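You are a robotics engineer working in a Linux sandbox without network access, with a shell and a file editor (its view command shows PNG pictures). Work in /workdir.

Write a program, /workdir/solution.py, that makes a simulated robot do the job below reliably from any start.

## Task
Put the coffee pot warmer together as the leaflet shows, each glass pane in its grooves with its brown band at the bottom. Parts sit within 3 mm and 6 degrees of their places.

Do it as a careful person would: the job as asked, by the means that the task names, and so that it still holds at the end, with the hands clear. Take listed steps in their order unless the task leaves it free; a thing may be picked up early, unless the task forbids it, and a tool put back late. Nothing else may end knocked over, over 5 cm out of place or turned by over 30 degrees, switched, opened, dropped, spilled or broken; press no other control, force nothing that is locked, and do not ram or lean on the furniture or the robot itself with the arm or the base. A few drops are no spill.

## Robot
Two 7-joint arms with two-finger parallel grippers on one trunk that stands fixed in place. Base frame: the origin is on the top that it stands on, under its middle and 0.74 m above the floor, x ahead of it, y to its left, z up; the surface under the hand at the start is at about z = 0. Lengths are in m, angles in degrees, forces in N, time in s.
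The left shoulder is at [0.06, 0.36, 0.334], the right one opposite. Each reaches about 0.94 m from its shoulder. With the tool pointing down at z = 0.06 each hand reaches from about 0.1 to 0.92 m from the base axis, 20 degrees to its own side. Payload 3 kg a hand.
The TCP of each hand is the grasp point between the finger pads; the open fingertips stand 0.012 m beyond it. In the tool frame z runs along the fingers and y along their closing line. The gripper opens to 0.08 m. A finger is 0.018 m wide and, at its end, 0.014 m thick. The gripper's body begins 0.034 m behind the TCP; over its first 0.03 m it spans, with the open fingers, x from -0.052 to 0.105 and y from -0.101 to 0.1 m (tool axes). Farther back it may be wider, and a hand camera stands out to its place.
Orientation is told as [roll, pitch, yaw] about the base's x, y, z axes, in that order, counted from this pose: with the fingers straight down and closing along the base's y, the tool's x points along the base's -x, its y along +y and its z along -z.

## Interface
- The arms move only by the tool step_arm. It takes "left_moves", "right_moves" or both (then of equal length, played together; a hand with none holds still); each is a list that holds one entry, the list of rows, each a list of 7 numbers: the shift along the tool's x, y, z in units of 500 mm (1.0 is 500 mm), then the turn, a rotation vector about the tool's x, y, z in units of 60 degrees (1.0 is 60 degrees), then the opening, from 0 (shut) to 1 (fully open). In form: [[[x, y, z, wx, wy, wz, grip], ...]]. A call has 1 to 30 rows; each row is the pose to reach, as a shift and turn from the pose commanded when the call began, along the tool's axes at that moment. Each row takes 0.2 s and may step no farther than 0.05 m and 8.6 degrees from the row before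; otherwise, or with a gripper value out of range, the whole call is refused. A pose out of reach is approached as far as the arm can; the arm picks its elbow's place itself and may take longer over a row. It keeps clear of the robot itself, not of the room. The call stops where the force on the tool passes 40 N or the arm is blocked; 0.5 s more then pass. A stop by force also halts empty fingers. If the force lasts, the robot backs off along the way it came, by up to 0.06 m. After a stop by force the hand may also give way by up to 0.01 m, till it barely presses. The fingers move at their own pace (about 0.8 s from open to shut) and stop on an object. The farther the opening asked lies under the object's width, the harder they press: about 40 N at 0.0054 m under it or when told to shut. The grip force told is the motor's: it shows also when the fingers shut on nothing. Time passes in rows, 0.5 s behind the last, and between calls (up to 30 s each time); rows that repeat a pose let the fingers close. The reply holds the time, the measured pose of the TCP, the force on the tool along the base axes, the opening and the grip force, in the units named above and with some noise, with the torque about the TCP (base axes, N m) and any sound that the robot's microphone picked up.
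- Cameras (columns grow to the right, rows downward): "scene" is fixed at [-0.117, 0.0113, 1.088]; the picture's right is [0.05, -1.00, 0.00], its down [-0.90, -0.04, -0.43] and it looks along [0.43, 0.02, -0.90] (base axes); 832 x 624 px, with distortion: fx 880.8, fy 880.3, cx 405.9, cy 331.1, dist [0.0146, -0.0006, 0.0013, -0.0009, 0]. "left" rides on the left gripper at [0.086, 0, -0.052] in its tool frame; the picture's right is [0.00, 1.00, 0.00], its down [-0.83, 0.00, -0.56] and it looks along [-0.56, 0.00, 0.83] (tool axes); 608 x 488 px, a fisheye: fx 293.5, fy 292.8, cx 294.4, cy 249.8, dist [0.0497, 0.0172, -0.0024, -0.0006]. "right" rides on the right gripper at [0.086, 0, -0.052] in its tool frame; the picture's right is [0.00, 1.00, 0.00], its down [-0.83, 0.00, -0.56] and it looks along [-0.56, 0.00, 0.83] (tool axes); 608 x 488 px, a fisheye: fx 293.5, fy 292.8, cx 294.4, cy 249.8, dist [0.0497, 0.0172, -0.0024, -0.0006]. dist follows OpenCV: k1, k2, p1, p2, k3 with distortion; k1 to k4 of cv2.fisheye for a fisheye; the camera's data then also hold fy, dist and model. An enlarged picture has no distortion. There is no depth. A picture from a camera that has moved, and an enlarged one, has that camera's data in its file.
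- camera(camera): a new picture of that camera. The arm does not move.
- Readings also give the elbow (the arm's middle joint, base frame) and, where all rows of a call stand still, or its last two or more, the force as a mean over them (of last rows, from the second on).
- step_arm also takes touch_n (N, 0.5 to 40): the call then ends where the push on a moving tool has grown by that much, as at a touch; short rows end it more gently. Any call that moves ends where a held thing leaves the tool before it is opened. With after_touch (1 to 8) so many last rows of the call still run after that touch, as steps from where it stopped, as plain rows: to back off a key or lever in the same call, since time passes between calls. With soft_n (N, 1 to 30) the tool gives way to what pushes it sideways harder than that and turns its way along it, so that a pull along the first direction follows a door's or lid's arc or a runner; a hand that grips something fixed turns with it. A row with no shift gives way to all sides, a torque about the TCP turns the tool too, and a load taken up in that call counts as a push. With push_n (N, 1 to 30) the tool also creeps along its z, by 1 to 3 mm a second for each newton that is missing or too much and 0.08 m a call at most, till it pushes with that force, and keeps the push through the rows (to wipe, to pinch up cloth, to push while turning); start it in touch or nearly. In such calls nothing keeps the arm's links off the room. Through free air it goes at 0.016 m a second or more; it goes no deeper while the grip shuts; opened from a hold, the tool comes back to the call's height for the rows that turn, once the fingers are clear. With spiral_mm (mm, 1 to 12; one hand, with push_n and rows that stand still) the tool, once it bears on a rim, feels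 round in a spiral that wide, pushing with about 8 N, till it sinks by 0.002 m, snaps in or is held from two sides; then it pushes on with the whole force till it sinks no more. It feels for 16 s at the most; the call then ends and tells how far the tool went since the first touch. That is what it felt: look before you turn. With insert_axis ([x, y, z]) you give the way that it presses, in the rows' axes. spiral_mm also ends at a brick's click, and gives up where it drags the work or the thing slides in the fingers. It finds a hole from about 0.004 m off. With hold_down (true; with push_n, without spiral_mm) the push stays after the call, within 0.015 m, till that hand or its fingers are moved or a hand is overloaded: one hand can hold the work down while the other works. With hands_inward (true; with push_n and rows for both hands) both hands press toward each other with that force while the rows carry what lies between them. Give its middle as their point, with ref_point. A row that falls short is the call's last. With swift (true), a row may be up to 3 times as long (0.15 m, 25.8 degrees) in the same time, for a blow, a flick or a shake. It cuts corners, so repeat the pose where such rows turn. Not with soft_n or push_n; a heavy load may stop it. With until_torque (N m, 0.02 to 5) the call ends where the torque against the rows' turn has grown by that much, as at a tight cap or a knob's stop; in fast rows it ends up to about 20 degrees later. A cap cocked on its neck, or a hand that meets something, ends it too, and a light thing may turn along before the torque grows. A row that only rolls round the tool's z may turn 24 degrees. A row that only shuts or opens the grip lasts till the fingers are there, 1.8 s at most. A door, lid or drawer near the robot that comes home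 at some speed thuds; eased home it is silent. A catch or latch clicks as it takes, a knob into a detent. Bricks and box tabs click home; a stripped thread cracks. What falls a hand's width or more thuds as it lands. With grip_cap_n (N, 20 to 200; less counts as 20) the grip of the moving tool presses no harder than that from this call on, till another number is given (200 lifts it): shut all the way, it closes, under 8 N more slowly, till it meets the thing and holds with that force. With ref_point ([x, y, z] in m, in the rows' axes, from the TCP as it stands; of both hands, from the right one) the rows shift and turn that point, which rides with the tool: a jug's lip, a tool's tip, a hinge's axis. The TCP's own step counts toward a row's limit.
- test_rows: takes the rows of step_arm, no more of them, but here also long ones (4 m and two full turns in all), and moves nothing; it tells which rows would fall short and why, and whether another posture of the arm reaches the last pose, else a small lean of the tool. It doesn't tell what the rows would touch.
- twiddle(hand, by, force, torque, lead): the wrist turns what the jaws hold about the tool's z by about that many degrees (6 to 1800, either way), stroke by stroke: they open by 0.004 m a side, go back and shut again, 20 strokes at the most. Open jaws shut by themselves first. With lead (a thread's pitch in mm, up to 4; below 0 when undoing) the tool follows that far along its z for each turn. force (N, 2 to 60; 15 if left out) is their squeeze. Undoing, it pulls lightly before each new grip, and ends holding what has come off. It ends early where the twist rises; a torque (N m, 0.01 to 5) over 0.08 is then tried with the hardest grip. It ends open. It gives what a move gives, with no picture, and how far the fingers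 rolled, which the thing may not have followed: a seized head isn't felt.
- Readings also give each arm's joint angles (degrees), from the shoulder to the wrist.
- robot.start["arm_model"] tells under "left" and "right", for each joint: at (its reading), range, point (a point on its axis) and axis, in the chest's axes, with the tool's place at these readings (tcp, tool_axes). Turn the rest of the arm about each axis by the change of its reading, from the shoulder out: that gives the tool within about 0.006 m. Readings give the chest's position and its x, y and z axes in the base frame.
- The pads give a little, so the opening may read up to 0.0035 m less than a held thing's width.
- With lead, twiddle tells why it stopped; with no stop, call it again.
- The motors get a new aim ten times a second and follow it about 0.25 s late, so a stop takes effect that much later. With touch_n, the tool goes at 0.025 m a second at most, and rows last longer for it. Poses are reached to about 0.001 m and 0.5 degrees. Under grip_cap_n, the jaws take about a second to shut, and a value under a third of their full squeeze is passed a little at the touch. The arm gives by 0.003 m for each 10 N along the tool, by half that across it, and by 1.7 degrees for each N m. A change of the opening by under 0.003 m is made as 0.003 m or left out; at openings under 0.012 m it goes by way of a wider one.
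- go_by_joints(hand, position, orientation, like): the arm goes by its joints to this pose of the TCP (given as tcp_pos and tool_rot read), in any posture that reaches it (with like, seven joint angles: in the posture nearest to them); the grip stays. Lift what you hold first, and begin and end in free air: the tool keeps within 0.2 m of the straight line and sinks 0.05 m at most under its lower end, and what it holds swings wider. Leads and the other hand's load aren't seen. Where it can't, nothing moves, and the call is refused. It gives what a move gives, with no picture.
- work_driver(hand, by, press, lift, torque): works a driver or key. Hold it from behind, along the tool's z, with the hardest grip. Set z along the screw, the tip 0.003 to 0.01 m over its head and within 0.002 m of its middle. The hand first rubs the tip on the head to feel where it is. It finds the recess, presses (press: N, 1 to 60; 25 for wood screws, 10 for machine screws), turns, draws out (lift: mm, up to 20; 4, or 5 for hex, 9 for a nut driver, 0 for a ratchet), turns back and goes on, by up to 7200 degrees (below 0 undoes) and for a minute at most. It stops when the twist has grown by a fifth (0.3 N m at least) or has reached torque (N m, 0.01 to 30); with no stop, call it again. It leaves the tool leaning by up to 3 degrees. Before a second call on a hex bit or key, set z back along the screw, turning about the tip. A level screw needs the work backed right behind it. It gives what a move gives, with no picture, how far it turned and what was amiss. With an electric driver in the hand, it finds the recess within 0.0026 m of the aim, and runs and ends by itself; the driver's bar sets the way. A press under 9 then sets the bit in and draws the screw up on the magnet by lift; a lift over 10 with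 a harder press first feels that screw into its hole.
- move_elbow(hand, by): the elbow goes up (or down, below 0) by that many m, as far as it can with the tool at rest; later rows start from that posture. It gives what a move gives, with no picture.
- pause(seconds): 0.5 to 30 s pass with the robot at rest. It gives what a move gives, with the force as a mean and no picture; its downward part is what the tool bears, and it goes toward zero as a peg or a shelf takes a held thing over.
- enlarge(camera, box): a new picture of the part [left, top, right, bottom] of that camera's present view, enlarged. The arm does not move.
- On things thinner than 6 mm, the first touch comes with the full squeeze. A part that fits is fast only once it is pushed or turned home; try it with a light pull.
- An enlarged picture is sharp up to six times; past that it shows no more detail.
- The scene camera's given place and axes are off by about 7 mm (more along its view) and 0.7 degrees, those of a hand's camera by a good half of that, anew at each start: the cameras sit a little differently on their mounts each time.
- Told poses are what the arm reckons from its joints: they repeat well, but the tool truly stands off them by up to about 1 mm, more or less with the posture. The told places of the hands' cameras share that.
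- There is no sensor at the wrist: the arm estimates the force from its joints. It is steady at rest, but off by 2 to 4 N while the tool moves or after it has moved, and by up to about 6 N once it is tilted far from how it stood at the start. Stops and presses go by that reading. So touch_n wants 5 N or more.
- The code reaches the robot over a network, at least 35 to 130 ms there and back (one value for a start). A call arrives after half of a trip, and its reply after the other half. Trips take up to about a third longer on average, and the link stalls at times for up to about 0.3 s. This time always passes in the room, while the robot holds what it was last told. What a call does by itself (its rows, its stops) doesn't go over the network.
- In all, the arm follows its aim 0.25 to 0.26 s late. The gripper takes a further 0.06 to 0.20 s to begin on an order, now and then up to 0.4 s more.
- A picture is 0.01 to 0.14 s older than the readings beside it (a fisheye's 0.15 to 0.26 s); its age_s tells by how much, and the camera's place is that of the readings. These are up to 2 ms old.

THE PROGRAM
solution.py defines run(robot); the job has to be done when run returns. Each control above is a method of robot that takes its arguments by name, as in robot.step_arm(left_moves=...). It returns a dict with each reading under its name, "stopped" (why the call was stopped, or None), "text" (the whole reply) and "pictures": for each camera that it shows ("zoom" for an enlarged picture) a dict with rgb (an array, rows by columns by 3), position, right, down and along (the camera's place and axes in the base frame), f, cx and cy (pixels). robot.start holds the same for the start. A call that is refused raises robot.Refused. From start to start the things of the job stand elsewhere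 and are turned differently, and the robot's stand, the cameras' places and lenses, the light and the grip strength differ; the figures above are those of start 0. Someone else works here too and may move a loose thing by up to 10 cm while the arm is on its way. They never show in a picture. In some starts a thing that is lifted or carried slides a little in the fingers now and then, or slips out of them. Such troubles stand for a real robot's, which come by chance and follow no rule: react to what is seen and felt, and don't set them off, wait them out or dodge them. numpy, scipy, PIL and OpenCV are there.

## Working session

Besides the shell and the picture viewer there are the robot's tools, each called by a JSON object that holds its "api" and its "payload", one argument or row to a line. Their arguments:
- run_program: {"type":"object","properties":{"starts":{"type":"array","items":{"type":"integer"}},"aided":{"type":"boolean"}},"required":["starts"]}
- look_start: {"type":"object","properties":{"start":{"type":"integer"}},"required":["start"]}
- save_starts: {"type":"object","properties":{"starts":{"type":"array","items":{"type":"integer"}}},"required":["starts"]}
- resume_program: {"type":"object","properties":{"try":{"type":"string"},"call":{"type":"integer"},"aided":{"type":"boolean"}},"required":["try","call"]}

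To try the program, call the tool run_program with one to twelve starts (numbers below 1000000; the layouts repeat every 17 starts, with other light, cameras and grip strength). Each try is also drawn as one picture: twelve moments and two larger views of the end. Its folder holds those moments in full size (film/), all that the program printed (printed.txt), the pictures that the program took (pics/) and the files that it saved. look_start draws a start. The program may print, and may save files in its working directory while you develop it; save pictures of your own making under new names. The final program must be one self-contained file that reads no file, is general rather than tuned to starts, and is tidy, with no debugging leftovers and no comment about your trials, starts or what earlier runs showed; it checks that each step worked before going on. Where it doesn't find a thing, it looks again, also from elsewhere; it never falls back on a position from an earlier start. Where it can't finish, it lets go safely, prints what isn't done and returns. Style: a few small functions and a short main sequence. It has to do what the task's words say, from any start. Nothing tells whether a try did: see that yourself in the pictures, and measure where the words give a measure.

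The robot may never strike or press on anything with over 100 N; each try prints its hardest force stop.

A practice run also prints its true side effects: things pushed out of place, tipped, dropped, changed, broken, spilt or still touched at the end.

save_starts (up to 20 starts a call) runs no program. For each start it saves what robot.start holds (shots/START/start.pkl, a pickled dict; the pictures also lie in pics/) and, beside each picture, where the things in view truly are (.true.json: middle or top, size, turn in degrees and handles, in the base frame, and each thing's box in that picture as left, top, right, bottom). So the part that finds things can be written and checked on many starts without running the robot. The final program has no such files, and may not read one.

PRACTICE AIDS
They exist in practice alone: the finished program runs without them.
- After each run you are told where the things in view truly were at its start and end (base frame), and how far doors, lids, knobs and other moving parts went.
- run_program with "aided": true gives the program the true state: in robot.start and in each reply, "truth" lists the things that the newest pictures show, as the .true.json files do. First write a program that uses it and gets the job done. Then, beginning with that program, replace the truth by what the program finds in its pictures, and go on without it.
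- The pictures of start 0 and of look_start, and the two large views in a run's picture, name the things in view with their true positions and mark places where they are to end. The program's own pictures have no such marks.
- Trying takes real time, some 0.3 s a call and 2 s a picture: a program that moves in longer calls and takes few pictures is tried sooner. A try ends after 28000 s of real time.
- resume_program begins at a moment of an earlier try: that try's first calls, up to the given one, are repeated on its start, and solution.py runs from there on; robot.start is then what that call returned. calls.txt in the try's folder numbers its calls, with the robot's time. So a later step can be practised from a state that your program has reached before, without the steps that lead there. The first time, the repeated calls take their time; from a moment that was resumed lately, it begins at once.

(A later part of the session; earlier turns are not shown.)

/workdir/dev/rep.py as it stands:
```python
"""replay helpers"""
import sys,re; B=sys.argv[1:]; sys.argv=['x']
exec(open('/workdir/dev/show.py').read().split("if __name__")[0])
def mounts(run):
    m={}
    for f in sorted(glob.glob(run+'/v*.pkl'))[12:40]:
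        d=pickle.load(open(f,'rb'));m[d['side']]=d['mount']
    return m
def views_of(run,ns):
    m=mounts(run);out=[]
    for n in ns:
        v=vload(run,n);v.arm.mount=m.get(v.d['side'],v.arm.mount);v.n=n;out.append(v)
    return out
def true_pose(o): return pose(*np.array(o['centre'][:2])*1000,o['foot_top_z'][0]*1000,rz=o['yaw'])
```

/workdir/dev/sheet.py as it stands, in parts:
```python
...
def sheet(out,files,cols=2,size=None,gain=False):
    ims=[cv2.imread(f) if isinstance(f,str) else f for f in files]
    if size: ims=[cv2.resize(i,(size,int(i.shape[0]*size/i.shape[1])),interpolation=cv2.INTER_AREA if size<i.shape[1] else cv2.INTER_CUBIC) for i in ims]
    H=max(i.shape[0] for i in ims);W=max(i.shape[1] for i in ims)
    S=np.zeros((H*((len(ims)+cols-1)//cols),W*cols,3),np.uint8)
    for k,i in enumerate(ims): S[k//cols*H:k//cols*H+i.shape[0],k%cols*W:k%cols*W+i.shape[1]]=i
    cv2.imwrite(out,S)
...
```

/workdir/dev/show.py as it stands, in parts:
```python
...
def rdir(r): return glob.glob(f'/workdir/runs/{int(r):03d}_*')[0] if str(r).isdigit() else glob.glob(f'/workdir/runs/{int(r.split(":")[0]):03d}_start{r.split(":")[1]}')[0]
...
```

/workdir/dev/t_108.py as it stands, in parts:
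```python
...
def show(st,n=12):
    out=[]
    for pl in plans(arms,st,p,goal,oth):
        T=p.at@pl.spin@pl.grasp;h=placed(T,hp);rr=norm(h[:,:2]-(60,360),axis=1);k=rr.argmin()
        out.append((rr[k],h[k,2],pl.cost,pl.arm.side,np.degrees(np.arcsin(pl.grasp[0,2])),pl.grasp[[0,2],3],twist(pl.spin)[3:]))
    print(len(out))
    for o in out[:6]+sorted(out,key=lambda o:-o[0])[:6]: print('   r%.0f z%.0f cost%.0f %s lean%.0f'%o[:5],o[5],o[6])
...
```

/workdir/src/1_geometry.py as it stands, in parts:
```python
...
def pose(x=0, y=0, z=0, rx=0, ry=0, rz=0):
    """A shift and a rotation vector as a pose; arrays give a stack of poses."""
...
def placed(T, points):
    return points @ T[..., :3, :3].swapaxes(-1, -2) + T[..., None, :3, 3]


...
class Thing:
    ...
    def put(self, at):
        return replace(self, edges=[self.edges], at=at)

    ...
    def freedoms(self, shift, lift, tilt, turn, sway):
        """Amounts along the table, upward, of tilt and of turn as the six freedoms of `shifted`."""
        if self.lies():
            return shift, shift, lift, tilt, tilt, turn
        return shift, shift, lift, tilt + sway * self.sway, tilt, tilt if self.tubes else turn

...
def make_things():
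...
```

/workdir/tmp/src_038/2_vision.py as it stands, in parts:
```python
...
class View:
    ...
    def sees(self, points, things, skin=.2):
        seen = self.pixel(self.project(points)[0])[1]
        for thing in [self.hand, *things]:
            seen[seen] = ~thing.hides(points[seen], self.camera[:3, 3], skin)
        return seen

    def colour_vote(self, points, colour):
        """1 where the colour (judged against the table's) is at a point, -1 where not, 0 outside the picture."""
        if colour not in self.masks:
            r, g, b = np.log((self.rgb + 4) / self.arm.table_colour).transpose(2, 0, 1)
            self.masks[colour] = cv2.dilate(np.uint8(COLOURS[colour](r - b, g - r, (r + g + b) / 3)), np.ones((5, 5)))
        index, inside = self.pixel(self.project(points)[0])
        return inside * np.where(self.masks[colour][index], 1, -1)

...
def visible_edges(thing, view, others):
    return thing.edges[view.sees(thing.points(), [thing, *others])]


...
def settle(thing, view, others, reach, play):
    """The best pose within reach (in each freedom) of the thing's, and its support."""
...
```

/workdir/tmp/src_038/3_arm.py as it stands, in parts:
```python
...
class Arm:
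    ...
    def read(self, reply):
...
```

```bash
cd /workdir; cat dev/debug_tail.py dev/build.sh dev/t_survey.py dev/show.py dev/crop.py; head -c 6000 runs/038_start124/log.txt
```

```text
# ---- debugging (dev only)
import pickle as _pk, time as _tm, traceback as _tb
np.set_printoptions(suppress=True, linewidth=200, precision=2)
_L = open('log.txt', 'w', buffering=1); _N = [0]; _S = {'truth': None, 'time': 0, 'calls': 0}
def _log(*a): print(f"[{_S['time']:.0f}s c{_S['calls']}]", *a, file=_L)
class _Rob:
    def __init__(s, r):
        s._r, s.start, s.Refused = r, r.start, r.Refused
        if not {'left', 'right'} <= set(r.start.get('pictures') or {}):
            s.start = dict(r.start, pictures={h: r.camera(camera=h)['pictures'][h] for h in ('left', 'right')})
    def __getattr__(s, n):
        def f(**k):
            _S['calls'] += 1
            try: o = getattr(s._r, n)(**k)
            except s._r.Refused as e: _log('REFUSED', n, str(e)[:150]); raise
            _S['time'] = o.get('time', _S['time']); _S['pic'] = o.get('pictures'); _S['last'] = o if 'left_tcp_pos' in o else _S.get('last')
            if o.get('truth'):
                _S['truth'] = o['truth']; held = _S.get('held', '?')
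                for t in o['truth']:
                    if 'pane' in t['name'] and 'stand' not in t['name']: continue
                    c = np.array(t['centre']) * 1000; old = _S.setdefault('pos', {}).get(t['name']); _S['pos'][t['name']] = c
                    if old is not None and norm(c - old) > 3 and held not in t['name'] and norm(c - old - (0, 0, 16)) > 3: _log('NOTE moved', t['name'], old, c - old, 'tilt', t['tilt'], 'yaw', t['yaw'])
            if o.get('stopped'): _log('STOP', n, o['stopped'], '|', [l for l in o['text'].split('\n') if 'sound' in l or 'heard' in l])
            elif any(w in o['text'] for w in ('sound', 'heard', 'thud', 'click')): _log('SOUND', [l for l in o['text'].split('\n') if any(w in l for w in ('sound', 'heard', 'thud', 'click'))])
            if n == 'test_rows' and 'fall short' in o['text']: _log('test:', o['text'][:170].replace('\n', ' '))
            return o
        return f
_look = Arm.look
def _look2(self, points):
    v = _look(self, points); _N[0] += 1; v.n = _N[0]; o = _S['last']
    _pk.dump({'pic': _S['pic']['zoom'], 'truth': _S['truth'], 'last': {k: x for k, x in o.items() if k != 'pictures'}, 'mount': self.mount, 'table': self.table_colour, 'side': self.side, 'tool': self.tool, 'width': self.width}, open(f'v{v.n:03d}.pkl', 'wb'))
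    return v
Arm.look = _look2
_KEY = {'pane stand': 'pane stand', 'base': 'warmer base', 'frame': 'crown', 'leaflet': 'leaflet', 'bar stand': 'bar stand', 'long pane': 'orange', 'short pane': 'green', 'cup': 'candle cup', 'tealight': 'tealight', 'long bar': 'long brass', 'short bar': 'short brass', 'chimney': 'chimney'}
def _err(t, at):
    c = [o for o in _S['truth'] or [] if _KEY[t.name.rstrip(' 12')] in o['name']]
    if not c: return ''
    mid = placed(at, np.array([[0, 0, t.edges[:, 2].max() / 2]]))[0]
    o = min(c, key=lambda o: norm(np.array(o['centre']) * 1000 - mid))
    return f"err{(mid - np.array(o['centre']) * 1000).round(1)} tilt{o['tilt']}"
_F = []
def _wrap(name):
    f = globals()[name]
    def g(thing, view, *a):
        others = a[0] if a and name != 'find_in_fingers' else []
        _S['depth'] = _S.get('depth', 0) + 1
        try: at, s = f(thing, view, *a)
        finally: _S['depth'] -= 1
        if _S['depth'] == 0:
            v = view[-1] if isinstance(view, list) else view
            _log(f'  v{v.n} {name} {thing.name} {s:.2f} d{twist(inv(thing.at) @ at)}' if name != 'search' else f'  search {thing.name} {s:.2f} at{twist(at)[[0, 1, 2, 5]]}', _err(thing, at))
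            if name != 'search': _F.append((v.n, thing.name, thing.at.copy(), at, s, [(o.name, o.at.copy()) for o in others], v.arm.mount, ())); _pk.dump(_F, open('fits.pkl', 'wb'))
        return at, s
    globals()[name] = g
for _n in ('settle', 'fit', 'search', 'find_in_fingers'): _wrap(_n)
def _trace(cls, name, show):
    f = getattr(cls, name)
    def g(self, *a, **k):
        r = f(self, *a, **k); m = show(self, r, *a, **k)
        if m: _log(m)
        return r
    setattr(cls, name, g)
_trace(Arm, 'grip', lambda s, r, o: f"grip {s.side} {o} -> {s.width:.1f} F{_S['last'][s.side + '_grasp_force']} at{s.tool[:3, 3]}")
_trace(Arm, 'move', lambda s, r, *w, **k: (not r or k.get('step', 40) < 5) and f"    move {r} z{s.aim[2, 3]:.1f} off{s.tool[:3, 3] - s.aim[:3, 3]} goal{s.tool[:3, 3] - w[-1][:3, 3] if not r else ''} F{_S['last'][s.side + '_contact_force']} w{s.width:.1f}" + ('' if r else f' q{s.joints}'))
_trace(Bench, 'calibrate', lambda s, r, arm, b: f'mount {arm.side} {twist(arm.mount)}')
_trace(Job, 'bring', lambda s, r, *a, **k: _S.update(held=_KEY[s.step.part.rstrip(' 12')]))
_trace(Arm, 'raise_elbow', lambda s, r: f'elbow {s.joints}')
_trace(Job, 'see_hold', lambda s, r, v, *a: norm(twist(inv(s.held) @ r)[[0, 2, 4]]) > 2.5 and f"NOTE hold {s.part.name} v{v.n} {twist(inv(s.held) @ r)[[0, 2, 4]]} {_err(s.part, s.arm.tool @ r)}")
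_trace(Job, 'set_aside', lambda s, r, st: 'pane' not in st.part and f'NOTE aside {st.part} {r}')
_pr = Job.present
def _pr2(s, spin):
    _S['n', s.step.part] = _S.get(('n', s.step.part), 0) + 1
    if _S['n', s.step.part] > 1: _log('NOTE retry', s.step.part)
    _pr(s, spin)
Job.present = _pr2
_trace(Job, 'take', lambda s, r, st, p, o: f"TOOK {p.name} {r and (r.arm.side, round(r.cost, 1), twist(r.spin)[5].round(), twist(r.grasp @ DOWN))}")
_trace(Job, 'verify', lambda s, r, st, p: f"FITTED {st.part} {twist(inv(st.goal) @ s.bench.fitted[st.part])}")
_ti = Trouble.__init__
def _ti2(self, *a): _log('TROUBLE', *a); _ti(self, *a)
Trouble.__init__ = _ti2
_run = run
def run(robot):
    t0 = _tm.time()
    try: _run(_Rob(robot))
    except Exception: _log(_tb.format_exc()); raise
    finally: _log(f'real {_tm.time() - t0:.0f}s cpu {_tm.process_time():.0f}s')
#!/bin/sh
# usage: build.sh [final]
cd /workdir; if [ "$1" = final ]; then cat src/[0-9]_*.py > solution.py; else cat src/[0-9]_*.py dev/debug_tail.py > solution.py; fi; python -m py_compile solution.py && wc -l solution.py
"""t_survey.py run:start v1,v2,.. fitted_count : replays Bench.find for the panes"""
exec(open('/workdir/dev/rep.py').read())
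run=rdir(B[0]);vs=views_of(run,list(map(int,B[1].split(','))));nf=int(B[2]);F=pickle.load(open(run+'/fits.pkl','rb'))
n0=vs[0].n
b=Bench.__new__(Bench);b.fixtures,b.shapes=make_robot(),make_things();b.things,b.fitted,b.calibrated={},{},True
base=[f for f in F if f[1]=='base' and (f[0]<n0 or n0==1)][-1 if n0>1 else 8][3];b.relocate(b.shapes['base'],base)
for st in STEPS[:nf]: b.fit_on(b.shapes[st.part],st.goal)
_s=search
def search(t,*a):
    t0=time.time();at,s=_s(t,*a);mid=placed(at,np.array([[0,0,34.]]))[0]
    print(f'   {t.name} rest{np.degrees(np.arccos(t.at[2,2])):.0f} {s:.2f} foot{at[:3,3].round()} mid{mid.round()} yaw{twist(level(at,0))[5]:.0f} tilt{np.degrees(np.arccos(at[2,2])):.0f} {time.time()-t0:.0f}s',flush=True);return at,s
for name in b.shapes:
    if name not in b.things and ('pane' in name or len(B)>3 or name=='leaflet'): b.find(name,vs,FOUND)
files=[]
for v in vs:
    files.append(f'/workdir/tmp/s{len(files)}.png');cv2.imwrite(files[-1],overlay(v,[t for n,t in b.things.items() if 'pane' in n and 'stand' not in n and n not in b.fitted]))
sheet('/workdir/tmp/show.png',files,2,800)
"""show.py run vN [vN..] : overlays of the logged fits"""
import sys; sys.path.insert(0,'/workdir/dev')
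exec(open('/workdir/dev/off.py').read())
def vload(run,n):
    d=pickle.load(open(f'{run}/v{n:03d}.pkl','rb'))
    a=FakeArm();a.tool,a.width,a.mount,a.table_colour=d['tool'],d['width'],d['mount'],d['table']
    v=View(d['pic'],a);v.raw=d['pic']['rgb'];v.d=d
    return v
def rdir(r): return glob.glob(f'/workdir/runs/{int(r):03d}_*')[0] if str(r).isdigit() else glob.glob(f'/workdir/runs/{int(r.split(":")[0]):03d}_start{r.split(":")[1]}')[0]
SH=make_things()
if __name__=='__main__':
    run=rdir(sys.argv[1]);F=pickle.load(open(run+'/fits.pkl','rb'));files=[]
    for a in sys.argv[2:]:
        raw=a.endswith('r');n=int(a.rstrip('r'));v=vload(run,n);fs={f[1]:f for f in F if f[0]==n and f[1] in SH}
        im=cv2.resize(v.raw[...,::-1],None,fx=2,fy=2,interpolation=cv2.INTER_CUBIC)
        if not raw:
          for f in fs.values():
            v.arm.mount=f[6];t=SH[f[1]].put(f[3]);others=[SH[k].put(at) for k,at in f[5] if k in SH]
            e=visible_edges(t,v,others)
            if len(e):
                uv=v.project(placed(t.at,e[:,:3]))[0];w=v.edge_points(e,t.at,.15)[2]
                for p,ww in zip(uv,w): cv2.circle(im,tuple(((p+.5)*2*16-8).astype(int)),24,(0,255,0) if ww>.4 else (0,0,255),-1,cv2.LINE_AA,4)
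            sp=placed(t.at,t.spots)
            for p,c,s in zip(v.project(sp)[0],v.colour_vote(sp,t.colour),v.sees(sp,others,-3)): cv2.circle(im,tuple((p*2).astype(int)),9,(255,255,0) if c>0 else (255,0,255),2 if s else 1)
        cv2.putText(im,f'v{n}',(10,40),0,1.3,(0,255,255),2)
        files.append(f'/workdir/tmp/s{len(files)}.png');cv2.imwrite(files[-1],im)
    k=len(files);sheet('/workdir/tmp/show.png',files,1 if k==1 else 2 if k<=4 else 3,1200 if k==1 else 800 if k<=4 else 600)
"""crop.py x y half run:start:n,n.. ... : crops round a table point"""
exec(open('/workdir/dev/rep.py').read())
files=[]
for a in B:
    r,s,ns,x,y=a.split(':');run=rdir(r+':'+s)
    for v in views_of(run,list(map(int,ns.split(',')))):
        uv,sc=v.project(np.array([[float(x),float(y),20.]]));h=int(110/sc[0]);u,w=uv[0].astype(int)
        im=cv2.copyMakeBorder(v.raw[...,::-1],900,900,900,900,cv2.BORDER_CONSTANT)[w+900-h:w+900+h,u+900-h:u+900+h]
        im=cv2.resize(im,(600,600),interpolation=cv2.INTER_CUBIC);cv2.putText(im,f'{s} v{v.n} {sc[0]:.2f}mm/px',(10,30),0,.9,(0,255,255),2)
        files.append(f'/workdir/tmp/s{len(files)}.png');cv2.imwrite(files[-1],im)
sheet('/workdir/tmp/show.png',files,3,600)
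[50s c28]   search base 0.52 at[311.43 -31.64   2.35  89.29] 
[77s c42]   v5 settle base 0.73 d[ 3.59  2.27  3.68 -0.01 -0.71  0.1 ] 
[77s c42]   v6 settle base 0.74 d[-3.6  -0.88  3.51  0.61 -0.32  0.1 ] 
[77s c42]   v7 settle base 0.73 d[-2.17 -7.91  3.33  0.23  0.18  0.07] 
[77s c42]   v8 settle base 0.74 d[ 5.09 -8.95  3.52 -0.34  0.11  0.11] 
[77s c42]   v5 settle base 0.73 d[ 0.03 -0.22  0.14 -0.03  0.01  0.  ] 
[77s c42]   v6 settle base 0.74 d[-0.1   0.13  0.04  0.11 -0.03  0.  ] 
[77s c42]   v7 settle base 0.73 d[-0.08  0.05 -0.15 -0.02 -0.04 -0.03] 
[77s c42]   v8 settle base 0.74 d[ 0.24  0.05 -0.03 -0.02 -0.05  0.02] 
[77s c42] mount right [ 1.65  1.4   8.17 -0.07 -0.37 -0.36]
[112s c59]   v9 settle base 0.75 d[ 1.56 -2.39  1.   -0.02 -0.22  0.24] 
[112s c59]   v10 settle base 0.73 d[-2.5  -3.84  1.05 -0.28 -0.05  0.27] 
[112s c59]   v11 settle base 0.72 d[-4.57 -1.06  1.08 -0.31  0.18  0.29] 
[112s c59]   v12 settle base 0.73 d[-2.75  2.21  1.14  0.02  0.24  0.18] 
[112s c59]   v9 settle base 0.75 d[ 0.06 -0.12 -0.06 -0.08  0.02 -0.  ] 
[112s c59]   v10 settle base 0.73 d[-0.13  0.05 -0.01 -0.05  0.06  0.02] 
[112s c59]   v11 settle base 0.72 d[ 0.1  -0.15  0.02 -0.13  0.    0.05] 
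[112s c59]   v12 settle base 0.73 d[-0.1  -0.04  0.06 -0.09  0.01 -0.06] 
[112s c59] mount left [-1.48 -2.25 -0.16 -0.05 -0.22 -0.13]
[112s c59]   search frame 0.75 at[ 458.32 -260.22    0.37   88.09] 
[112s c59]   search leaflet 0.78 at[643.49 -50.77   0.01 -92.02] 
[112s c59]   search bar stand 0.73 at[ 277.14 -220.55    0.19   -0.24] 
[112s c59]   search long pane 1 0.73 at[502.74 141.82   5.94  88.7 ] 
[112s c59]   search long pane 2 0.49 at[ 477.41  140.18    6.26 -106.94] 
[112s c59]   search long pane 2 0.54 at[464.86 143.52   6.05 -93.9 ] 
[112s c59]   search long pane 2 0.42 at[420.04 144.13  18.1   83.85] 
[112s c59]   search long pane 2 0.40 at[424.79 111.37  21.44 126.41] 
[112s c59]   search long pane 2 0.30 at[422.05 102.18  26.86  97.49] 
[112s c59]   search long pane 2 0.44 at[427.36 110.13   1.33 126.39] 
[112s c59]   search short pane 1 0.66 at[382.63 144.73   5.96  88.95] 
[112s c59]   search short pane 2 0.65 at[424.09 143.79   6.02 -91.3 ] 
[112s c59]   search cup 0.63 at[176.53  71.43  -0.08   0.  ] 
[112s c59]   search tealight 0.68 at[486.65 245.89  -0.05   0.  ] 
[112s c59]   search long bar 0.80 at[ 44.   -98.29  -0.09   1.68] 
[112s c59]   search short bar 0.74 at[ 189.89 -113.37   -0.04   56.99] 
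[112s c59]   search chimney 0.82 at[277.4  175.69  -0.06   0.  ] 
[162s c67]   search long pane 2 0.47 at[ 477.4   140.17    6.25 -106.9 ] 
[162s c67]   search long pane 2 0.42 at[471.65 142.19   6.06  71.66] 
[162s c67]   search long pane 2 0.89 at[-46.16 175.17  17.94  86.45] 
[162s c67]   search long pane 2 0.31 at[445.44 192.88  22.     6.25] 
[162s c67]   search long pane 2 0.43 at[440.56 111.73  27.2  101.57] 
[162s c67]   search long pane 2 0.46 at[427.33 110.21   1.37 126.37] 
[162s c68] test: right hand would fall short: row 11, 12, 13, 14, 15, 16, 17, 18, 19, 20, 21, 22, 23, 24 (row 11: the arm would meet the robot's body; short by 0.047 m and 3.0 degrees; an
[162s c69] test: right hand would fall short: row 11, 20, 21, 22, 23, 24 (row 11: the arm would meet the robot's body; short by 0.006 m and 2.0 degrees; no clear posture reaches the last 
[162s c69] TROUBLE the fallen long pane 2 cannot be reached
[245s c95]   search base 0.67 at[314.25 -30.74  -0.05 -90.4 ] 
[245s c95]   search frame 0.75 at[ 460.18 -260.47    0.07  -91.91] 
[245s c95]   search leaflet 0.78 at[643.6  -50.94  -0.   -92.02] 
[245s c95]   search bar stand 0.73 at[ 274.98 -220.19    0.24   -0.52] 
[245s c95]   search long pane 1 0.23 at[412.39 163.45   6.   -80.26] 
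[245s c95]   search long pane 1 0.26 at[363.67 124.64   6.01  77.35] 
[245s c95]   search long pane 1 0.31 at[396.16 127.24  17.99  83.9 ] 
[245s c95]   search long pane 1 0.22 at[393.89 149.43  21.94  66.12] 
[245s c95]   search long pane 1 0.20 at[391.94 172.83  26.99  49.4 ] 
[245s c95]   search long pane 1 0.45 at[535.97 139.1    2.18 -70.18] 
[245s c95]   search long pane 2 0.23 at[412.39 163.45   6.   -80.26] 
[245s c95]   search long pane 2 0.26 at[363.67 124.64   6.01  77.35] 
[245s c95]   search long pane 2 0.31 at[396.16 127.24  17.99  83.9 ] 
[245s c95]   search long pane 2 0.22 at[393.89 149.43  21.94  66.12] 
[245s c95]   search long pane 2 0.20 at[391.94 172.83  26.99  49.4 ] 
[245s c95]   search long pane 2 0.45 at[535.97 139.1    2.18 -70.18] 
[245s c95]   search short pane 1 0.65 at[382.75 144.96   5.96  88.79] 
[245s c95]   search short pane 2 0.00 at[0. 0. 6. 0.] 
[245s c95]   search short pane 2 0.45 at[413.08 144.57   5.91  88.49] 
[245s c95]   search short pane 2 0.35 at[379.64 144.82  18.03  84.56] 
[245s c95]   search short pane 2 0.00 at[ 0.  0. 22.  0.] 
[245s c95]   search short pane 2 0.08 at[378.72 148.24  26.95  54.26] 
[245s c95]   search short pane 2 0.36 at[465.94 150.55   1.96 -68.93] 
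[245s c95]   search cup 0.62 at[176.55  71.64  -0.07   0.  ] 
[245s c95]   search tealight 0.68 at[486.59 246.01  -0.05   0.  ] 
[245s c95]   search long bar 0.81 at[  46.04  -97.28   -0.04 -178.95] 
[245s c95]   search short bar 0.74 at[ 189.98 -112.93   -0.04   56.97] 
[245s c95]   search chimney 0.83 at[277.42 175.71  -0.05   0.  ] 
[282s c100]   search long pane 1 0.27 at[401.51 116.3    6.12 -37.51] 
[282s c100]   search long pane 1 0.26 at[406.43 122.07   6.14 -40.79] 
[282s c100]   search long pane 1 0.28 at[396.14 122.44  17.99  84.03] 
[282s c100]   search long pane 1 0.19 at[390.96 125.61  22.    80.66] 
[282s c100]   search long pane 1 0.22 at[417.79 185.09  27.05   6.94] 
[282s c100]   search long pane 1 0.44 at[467.93 140.63   2.19  68.38] 
[282s c100]   search long pane 2 0.27 at[401.51 116.3    6.12 -37.51] 
[282s c100]   search long pane 2 0.26 at[406.43 122.07   6.14 -40.79] 
[282s c100]   search long pane 2 0.28 at[396.14 122.44  17.99  84.03] 
[282s c100]   search long pane 2 0.19 at[390.96 125.61  22.  
```

```bash
cd /workdir; export OMP_NUM_THREADS=1; grep -v "search" runs/038_start124/log.txt | cut -c1-200 | sed -n 20,90p; cat runs/038_start124/printed.txt | head -30; python dev/show.py 38:124 1r 2r 3r 13r
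```

```text
[162s c69] test: right hand would fall short: row 11, 20, 21, 22, 23, 24 (row 11: the arm would meet the robot's body; short by 0.006 m and 2.0 degrees; no clear posture reaches the last 
[162s c69] TROUBLE the fallen long pane 2 cannot be reached
[508s c137]   v23 settle cup 0.76 d[ 1.28  0.83  0.44  0.   -0.02 -0.  ] 
[514s c140]   v24 settle cup 0.83 d[ 0.29 -0.03 -0.03 -0.03 -0.01 -0.  ] 
[517s c142]     move True z17.6 off[0.   0.16 0.06] goal F[-0.4, -1.4, -0.2] w59.0
[520s c144] grip right 0 -> 44.9 F27.7 at[178.1  72.6  17.7]
[521s c145] TOOK cup ('right', np.float64(7.9), np.float64(-150.0), array([ 0. ,  0. , 17.3,  0. , -0. ,  0. ]))
[528s c148]   v25 find_in_fingers cup 0.73 d[-0.11  0.61  0.06  0.06  0.16  0.  ] 
[528s c148]   v25 settle base 0.75 d[-1.2   0.44 -0.02 -0.04  0.12 -0.15] 
[535s c152]   v26 find_in_fingers cup 0.75 d[-0.16  0.29  0.03 -0.1   0.17  0.  ] 
[535s c152]   v26 settle base 0.70 d[ 0.26  0.57 -0.2   0.03  0.04  0.03] 
[537s c153]     move True z32.5 off[-0.06 -0.04 -0.47] goal F[1.6, -0.1, 0.7] w44.9
[538s c154]     move True z28.5 off[ 0.04 -0.24  0.03] goal F[0.4, 0.8, 0.7] w44.9
[539s c155]     move True z28.5 off[ 0.14 -0.24  0.13] goal F[0.4, 0.7, 0.7] w44.9
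[540s c156]     move True z26.4 off[ 0.34 -0.34  1.43] goal F[0.9, -0.9, 4.7] w44.9
[543s c158] grip right 59 -> 58.9 F0.0 at[316.1 -30.1  27.8]
[546s c161] elbow [ 19.6  13.2  28.3 151.8 -20.7  17.4 -22.5]
[547s c163]   v27 settle base 0.72 d[-0.23 -0.39  0.06 -0.02  0.05  0.05] 
[547s c163]   v27 settle cup 0.61 d[ 0.48  0.49  0.22  0.13 -0.19  0.  ] 
[547s c163] FITTED cup [ 0.48  0.49  0.    0.    0.   -0.  ]
[569s c171]   v28 settle tealight 0.64 d[-0.27  0.67 -0.53 -0.02  0.03 -0.  ] 
[575s c174]   v29 settle tealight 0.71 d[-0.18 -0.04  0.88 -0.    0.   -0.  ] 
[577s c175] STOP step_arm stopped in row 1 (left hand): the force on the tool changed by as much as was asked; the commanded pose now lies on the row's line, as far along as the tool got | []
[577s c175]     move False z29.0 off[-0.17 -0.09  0.03] goal[-0.07 -0.06  6.19] F[0.9, -2.4, 1.0] w51.0 q[-15.5  25.2  23.2 144.1 -37.3  15.7 -93.1]
[577s c175] TROUBLE the hand was stopped on its way down to the tealight
[588s c180] grip left 80 -> 80.0 F0.0 at[354.3 390.3 349.5]
[609s c190] grip right 80 -> 79.9 F0.2 at[353.9 130.2 349.6]
[876s c240]   v39 settle tealight 0.65 d[-0.25  0.4  -0.2   0.03  0.03  0.  ] 
[882s c243]   v40 settle tealight 0.71 d[-0.04  0.03  0.66  0.03 -0.01 -0.  ] 
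[884s c244] STOP step_arm stopped in row 1 (left hand): the force on the tool changed by as much as was asked; the commanded pose now lies on the row's line, as far along as the tool got | []
[884s c244]     move False z28.3 off[0.96 1.32 0.03] goal[0.98 1.35 5.39] F[0.5, -1.8, 4.1] w51.0 q[   5.    22.6    7.3  146.1  -10.5   11.6 -113.2]
[884s c244] TROUBLE the hand was stopped on its way down to the tealight
[895s c249] grip left 80 -> 80.0 F0.1 at[354.1 389.8 349.8]
[1183s c307]   v50 settle tealight 0.62 d[-0.4   0.87 -0.03 -0.06  0.01 -0.  ] 
[1189s c310]   v51 settle tealight 0.71 d[ 0.12 -0.48  0.53  0.    0.01 -0.  ] 
[1191s c311] STOP step_arm stopped in row 1 (left hand): the force on the tool changed by as much as was asked; the commanded pose now lies on the row's line, as far along as the tool got | []
[1191s c311]     move False z29.1 off[ 0.61  0.04 -0.  ] goal[0.6  0.22 6.14] F[1.5, -2.7, 2.9] w51.0 q[   6.    22.4    6.6  146.   -10.8   11.9 -112.1]
[1191s c311] TROUBLE the hand was stopped on its way down to the tealight
[1201s c316] grip left 80 -> 80.0 F0.0 at[353.7 390.1 349.7]
[1490s c374]   v61 settle tealight 0.63 d[-0.5   0.9  -0.43 -0.05  0.02 -0.  ] 
[1497s c377]   v62 settle tealight 0.64 d[-1.21 -1.13 -0.79  0.08 -0.1   0.  ] 
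[1499s c378] STOP step_arm stopped in row 1 (left hand): the force on the tool changed by as much as was asked; the commanded pose now lies on the row's line, as far along as the tool got | []
[1499s c378]     move False z27.9 off[ 0.86  0.01 -0.04] goal[1.39 0.47 6.66] F[0.2, -2.9, -0.4] w51.0 q[   6.1   22.6    6.6  146.   -10.7   11.9 -112.4]
[1499s c378] TROUBLE the hand was stopped on its way down to the tealight
[1509s c383] grip left 80 -> 80.0 F0.1 at[354.2 390.  349.8]
[1795s c441]   v72 settle tealight 0.65 d[ 0.    0.54 -0.02  0.02  0.02 -0.  ] 
[1802s c444]   v73 settle tealight 0.70 d[-0.4  -0.04  0.52  0.03  0.   -0.  ] 
[1803s c445]     move False z23.0 off[1.79 0.46 4.64] goal[1.79 0.46 4.64] F[-0.2, -0.2, 10.7] w51.0 q[   5.3   22.8    7.2  146.    -9.6   11.4 -113.7]
[1803s c445] TROUBLE the hand was stopped on its way down to the tealight
[1812s c448] real 5483s cpu 3331s
the fallen long pane 2 cannot be reached
the hand was stopped on its way down to the tealight
the hand was stopped on its way down to the tealight
the hand was stopped on its way down to the tealight
the hand was stopped on its way down to the tealight
the hand was stopped on its way down to the tealight
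Not done: tealight, chimney, long pane 1, long pane 2, short pane 1, short pane 2, frame, long bar, short bar
```

View /workdir/tmp/show.png

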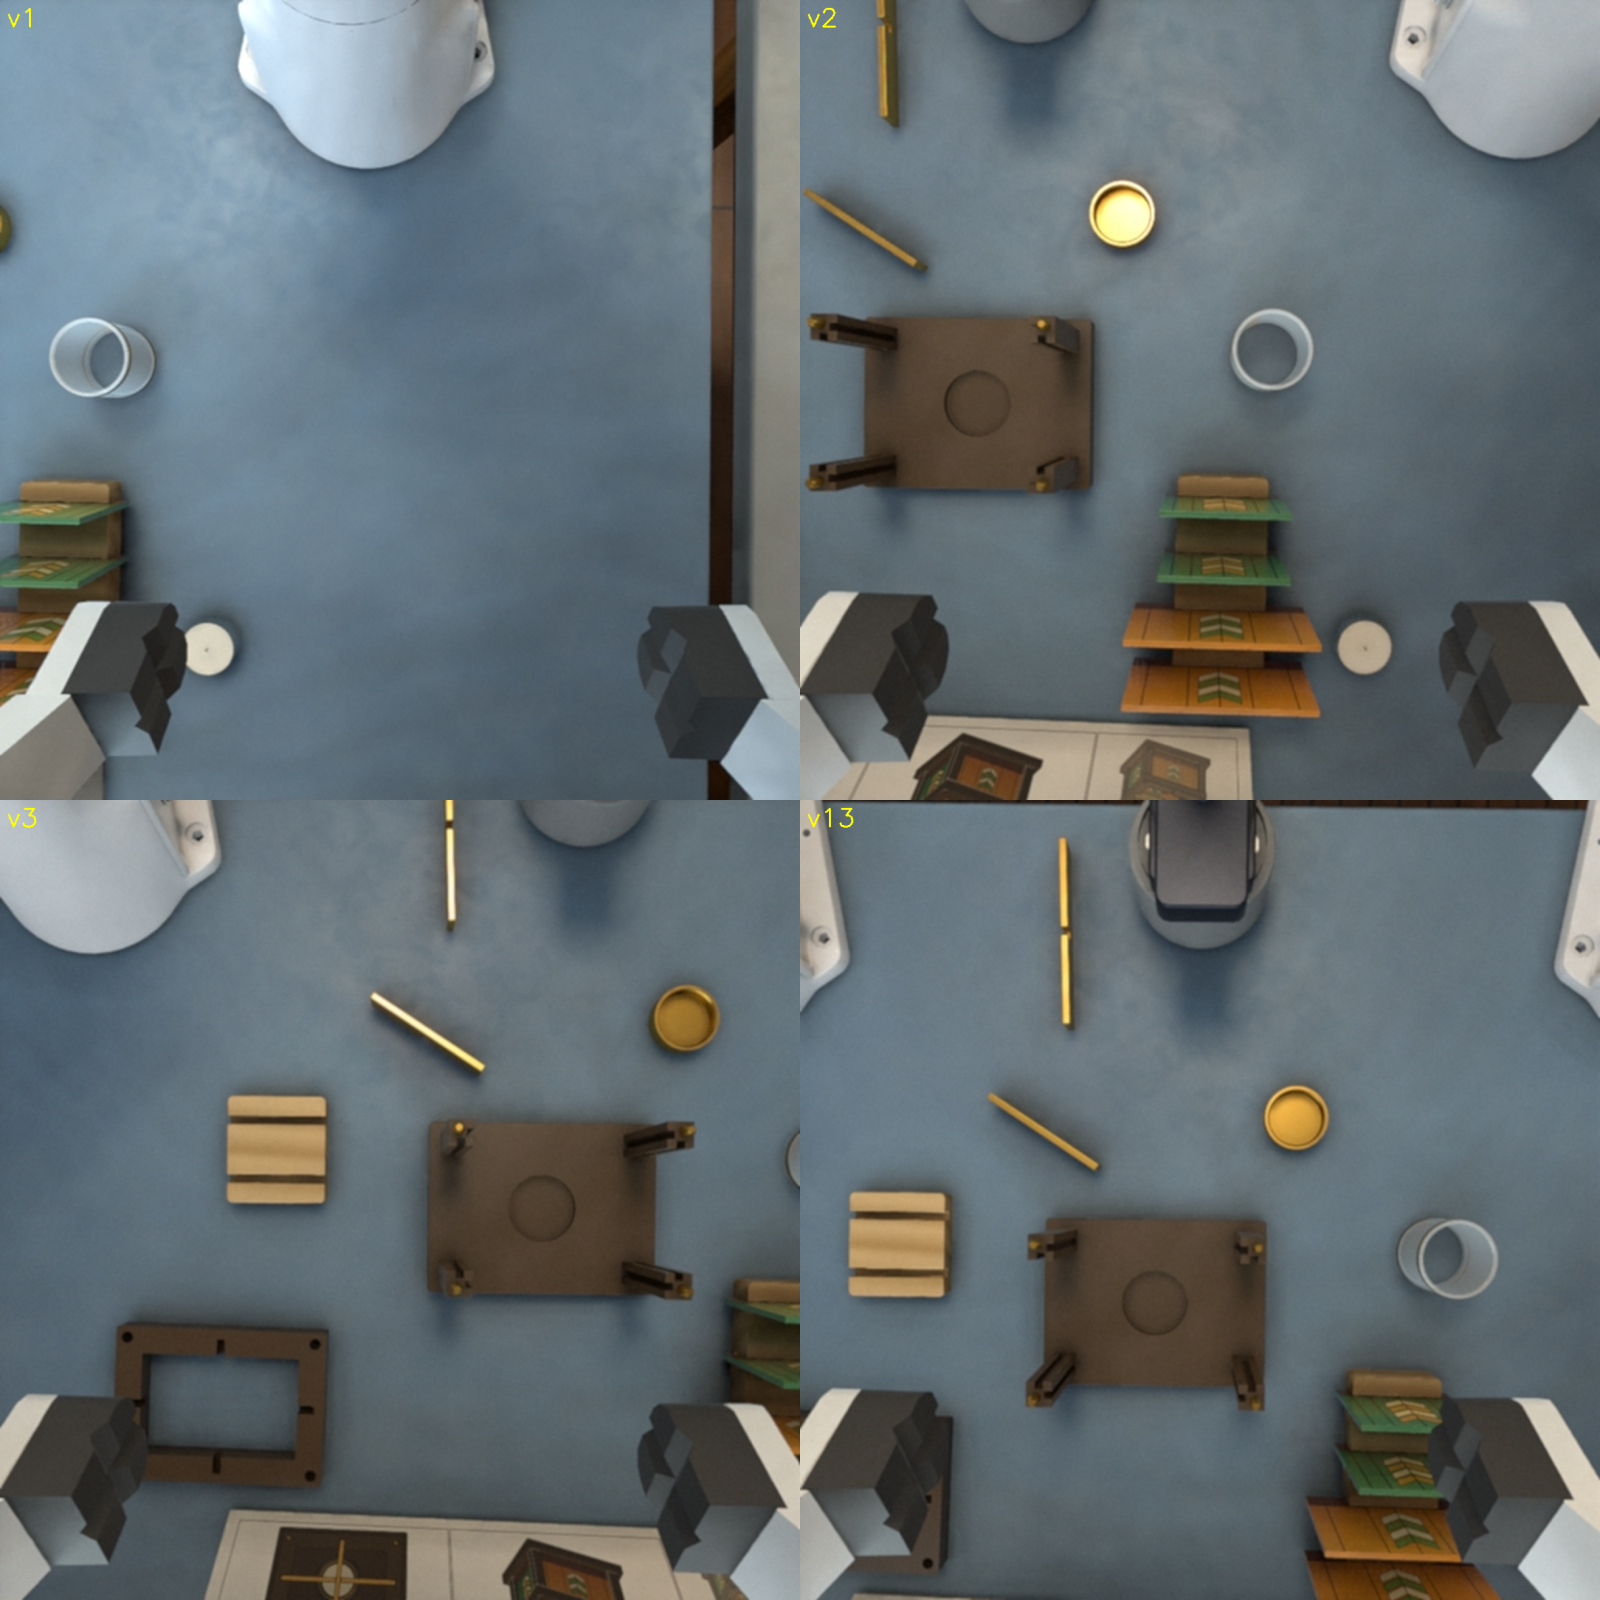

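```bash
cd /workdir; export OMP_NUM_THREADS=1; cat dev/rep.py; grep -n "search long pane" runs/038_start124/log.txt | awk '{print $1,$2}' | uniq -c | head -30; cat > dev/t124.py <<'E'
exec(open('/workdir/dev/rep.py').read())
run=rdir('38:124');vs=views_of(run,list(map(int,B[0].split(','))))
SH=make_things();t=SH['long pane 1']
for v in vs:
    v.colour_vote(np.zeros((1,3)),'orange')
    im=v.raw[...,::-1].copy();im[v.masks['orange']>0]=im[v.masks['orange']>0]//2+np.array((0,0,127),np.uint8)
    cv2.imwrite(f'/workdir/tmp/s{v.n}.png',im);print(v.n,v.arm.table_colour)
    for at in (pose(502.7,141.8,6,rz=88.7),pose(464,143,6,rz=88.7)@pose(rx=3)):
        print('  ',v.colour_vote(placed(at,t.spots),'orange'),v.colour_vote(placed(at,np.array(t.beyond)),'orange'),v.sees(placed(at,t.spots),[],-3), round(settle(t.put(at),v,[],t.freedoms(5,0,0,3,0),t.freedoms(3,.3,.1,3,.3))[1],2),len(visible_edges(t.put(at),v,[])))
sheet('/workdir/tmp/show.png',[f'/workdir/tmp/s{v.n}.png' for v in vs],3,600)
E
python dev/t124.py 1,2,3,13,14,15,16,17,18
```

```text
"""replay helpers"""
import sys,re; B=sys.argv[1:]; sys.argv=['x']
exec(open('/workdir/dev/show.py').read().split("if __name__")[0])
def mounts(run):
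    m={}
    for f in sorted(glob.glob(run+'/v*.pkl'))[12:40]:
        d=pickle.load(open(f,'rb'));m[d['side']]=d['mount']
    return m
def views_of(run,ns):
    m=mounts(run);out=[]
    for n in ns:
        v=vload(run,n);v.arm.mount=m.get(v.d['side'],v.arm.mount);v.n=n;out.append(v)
    return out
def true_pose(o): return pose(*np.array(o['centre'][:2])*1000,o['foot_top_z'][0]*1000,rz=o['yaw'])
      1 23:[112s c59]
      1 24:[112s c59]
      1 25:[112s c59]
      1 26:[112s c59]
      1 27:[112s c59]
      1 28:[112s c59]
      1 29:[112s c59]
      1 37:[162s c67]
      1 38:[162s c67]
      1 39:[162s c67]
      1 40:[162s c67]
      1 41:[162s c67]
      1 42:[162s c67]
      1 50:[245s c95]
      1 51:[245s c95]
      1 52:[245s c95]
      1 53:[245s c95]
      1 54:[245s c95]
      1 55:[245s c95]
      1 56:[245s c95]
      1 57:[245s c95]
      1 58:[245s c95]
      1 59:[245s c95]
      1 60:[245s c95]
      1 61:[245s c95]
      1 74:[282s c100]
      1 75:[282s c100]
      1 76:[282s c100]
      1 77:[282s c100]
      1 78:[282s c100]
1 [104.67 122.41 134.22]
   [-1  0 -1  0 -1  0] [-1  0] [False False False False False False] 0.52 17
   [ 1  0 -1  0 -1  0] [-1  0] [False False False False False False] 0.49 57
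2 [100.6  111.54 116.95]
   [1 1 1 1 1 1] [-1 -1] [ True  True  True  True  True  True] 0.51 270
   [ 1  1 -1 -1  1  1] [-1 -1] [ True  True  True  True  True  True] 0.68 269
3 [100.6  111.54 116.95]
   [ 0  0  0 -1  0 -1] [ 0 -1] [False False False False False False] 0 1
   [ 0  0  0 -1  0  0] [ 0 -1] [False False False False False False] 0.24 17
13 [100.6  111.54 116.95]
   [0 0 0 0 0 0] [0 0] [False False False False False False] 0.77 114
   [ 1  1 -1  1  1  1] [-1  1] [False  True False  True False  True] 0.68 219
14 [104.67 122.41 134.22]
   [-1  0 -1  0 -1  0] [-1  0] [False False False False False False] 0.42 15
   [ 1  0 -1  0 -1  0] [-1  0] [False False False False False False] 0.51 53
15 [100.6  111.54 116.95]
   [1 1 1 1 1 1] [-1 -1] [ True  True  True  True  True  True] 0.73 270
   [ 1  1 -1 -1  1  1] [-1 -1] [ True  True  True  True  True  True] 0.63 269
16 [100.6  111.54 116.95]
   [ 0  0  0 -1  0 -1] [ 0 -1] [False False False False False False] 0 5
   [ 0  0  0 -1  0  1] [ 0 -1] [False False False False False False] 0.27 28
17 [100.6  111.54 116.95]
   [0 0 0 0 0 0] [0 0] [False False False False False False] 0 0
   [0 0 0 0 0 0] [0 0] [False False False False False False] 0 0
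18 [100.6  111.54 116.95]
   [0 0 0 0 0 0] [0 0] [False False False False False False] 0.76 113
   [ 1  1 -1  1  1  1] [-1  1] [False  True False  True False  True] 0.68 220
```

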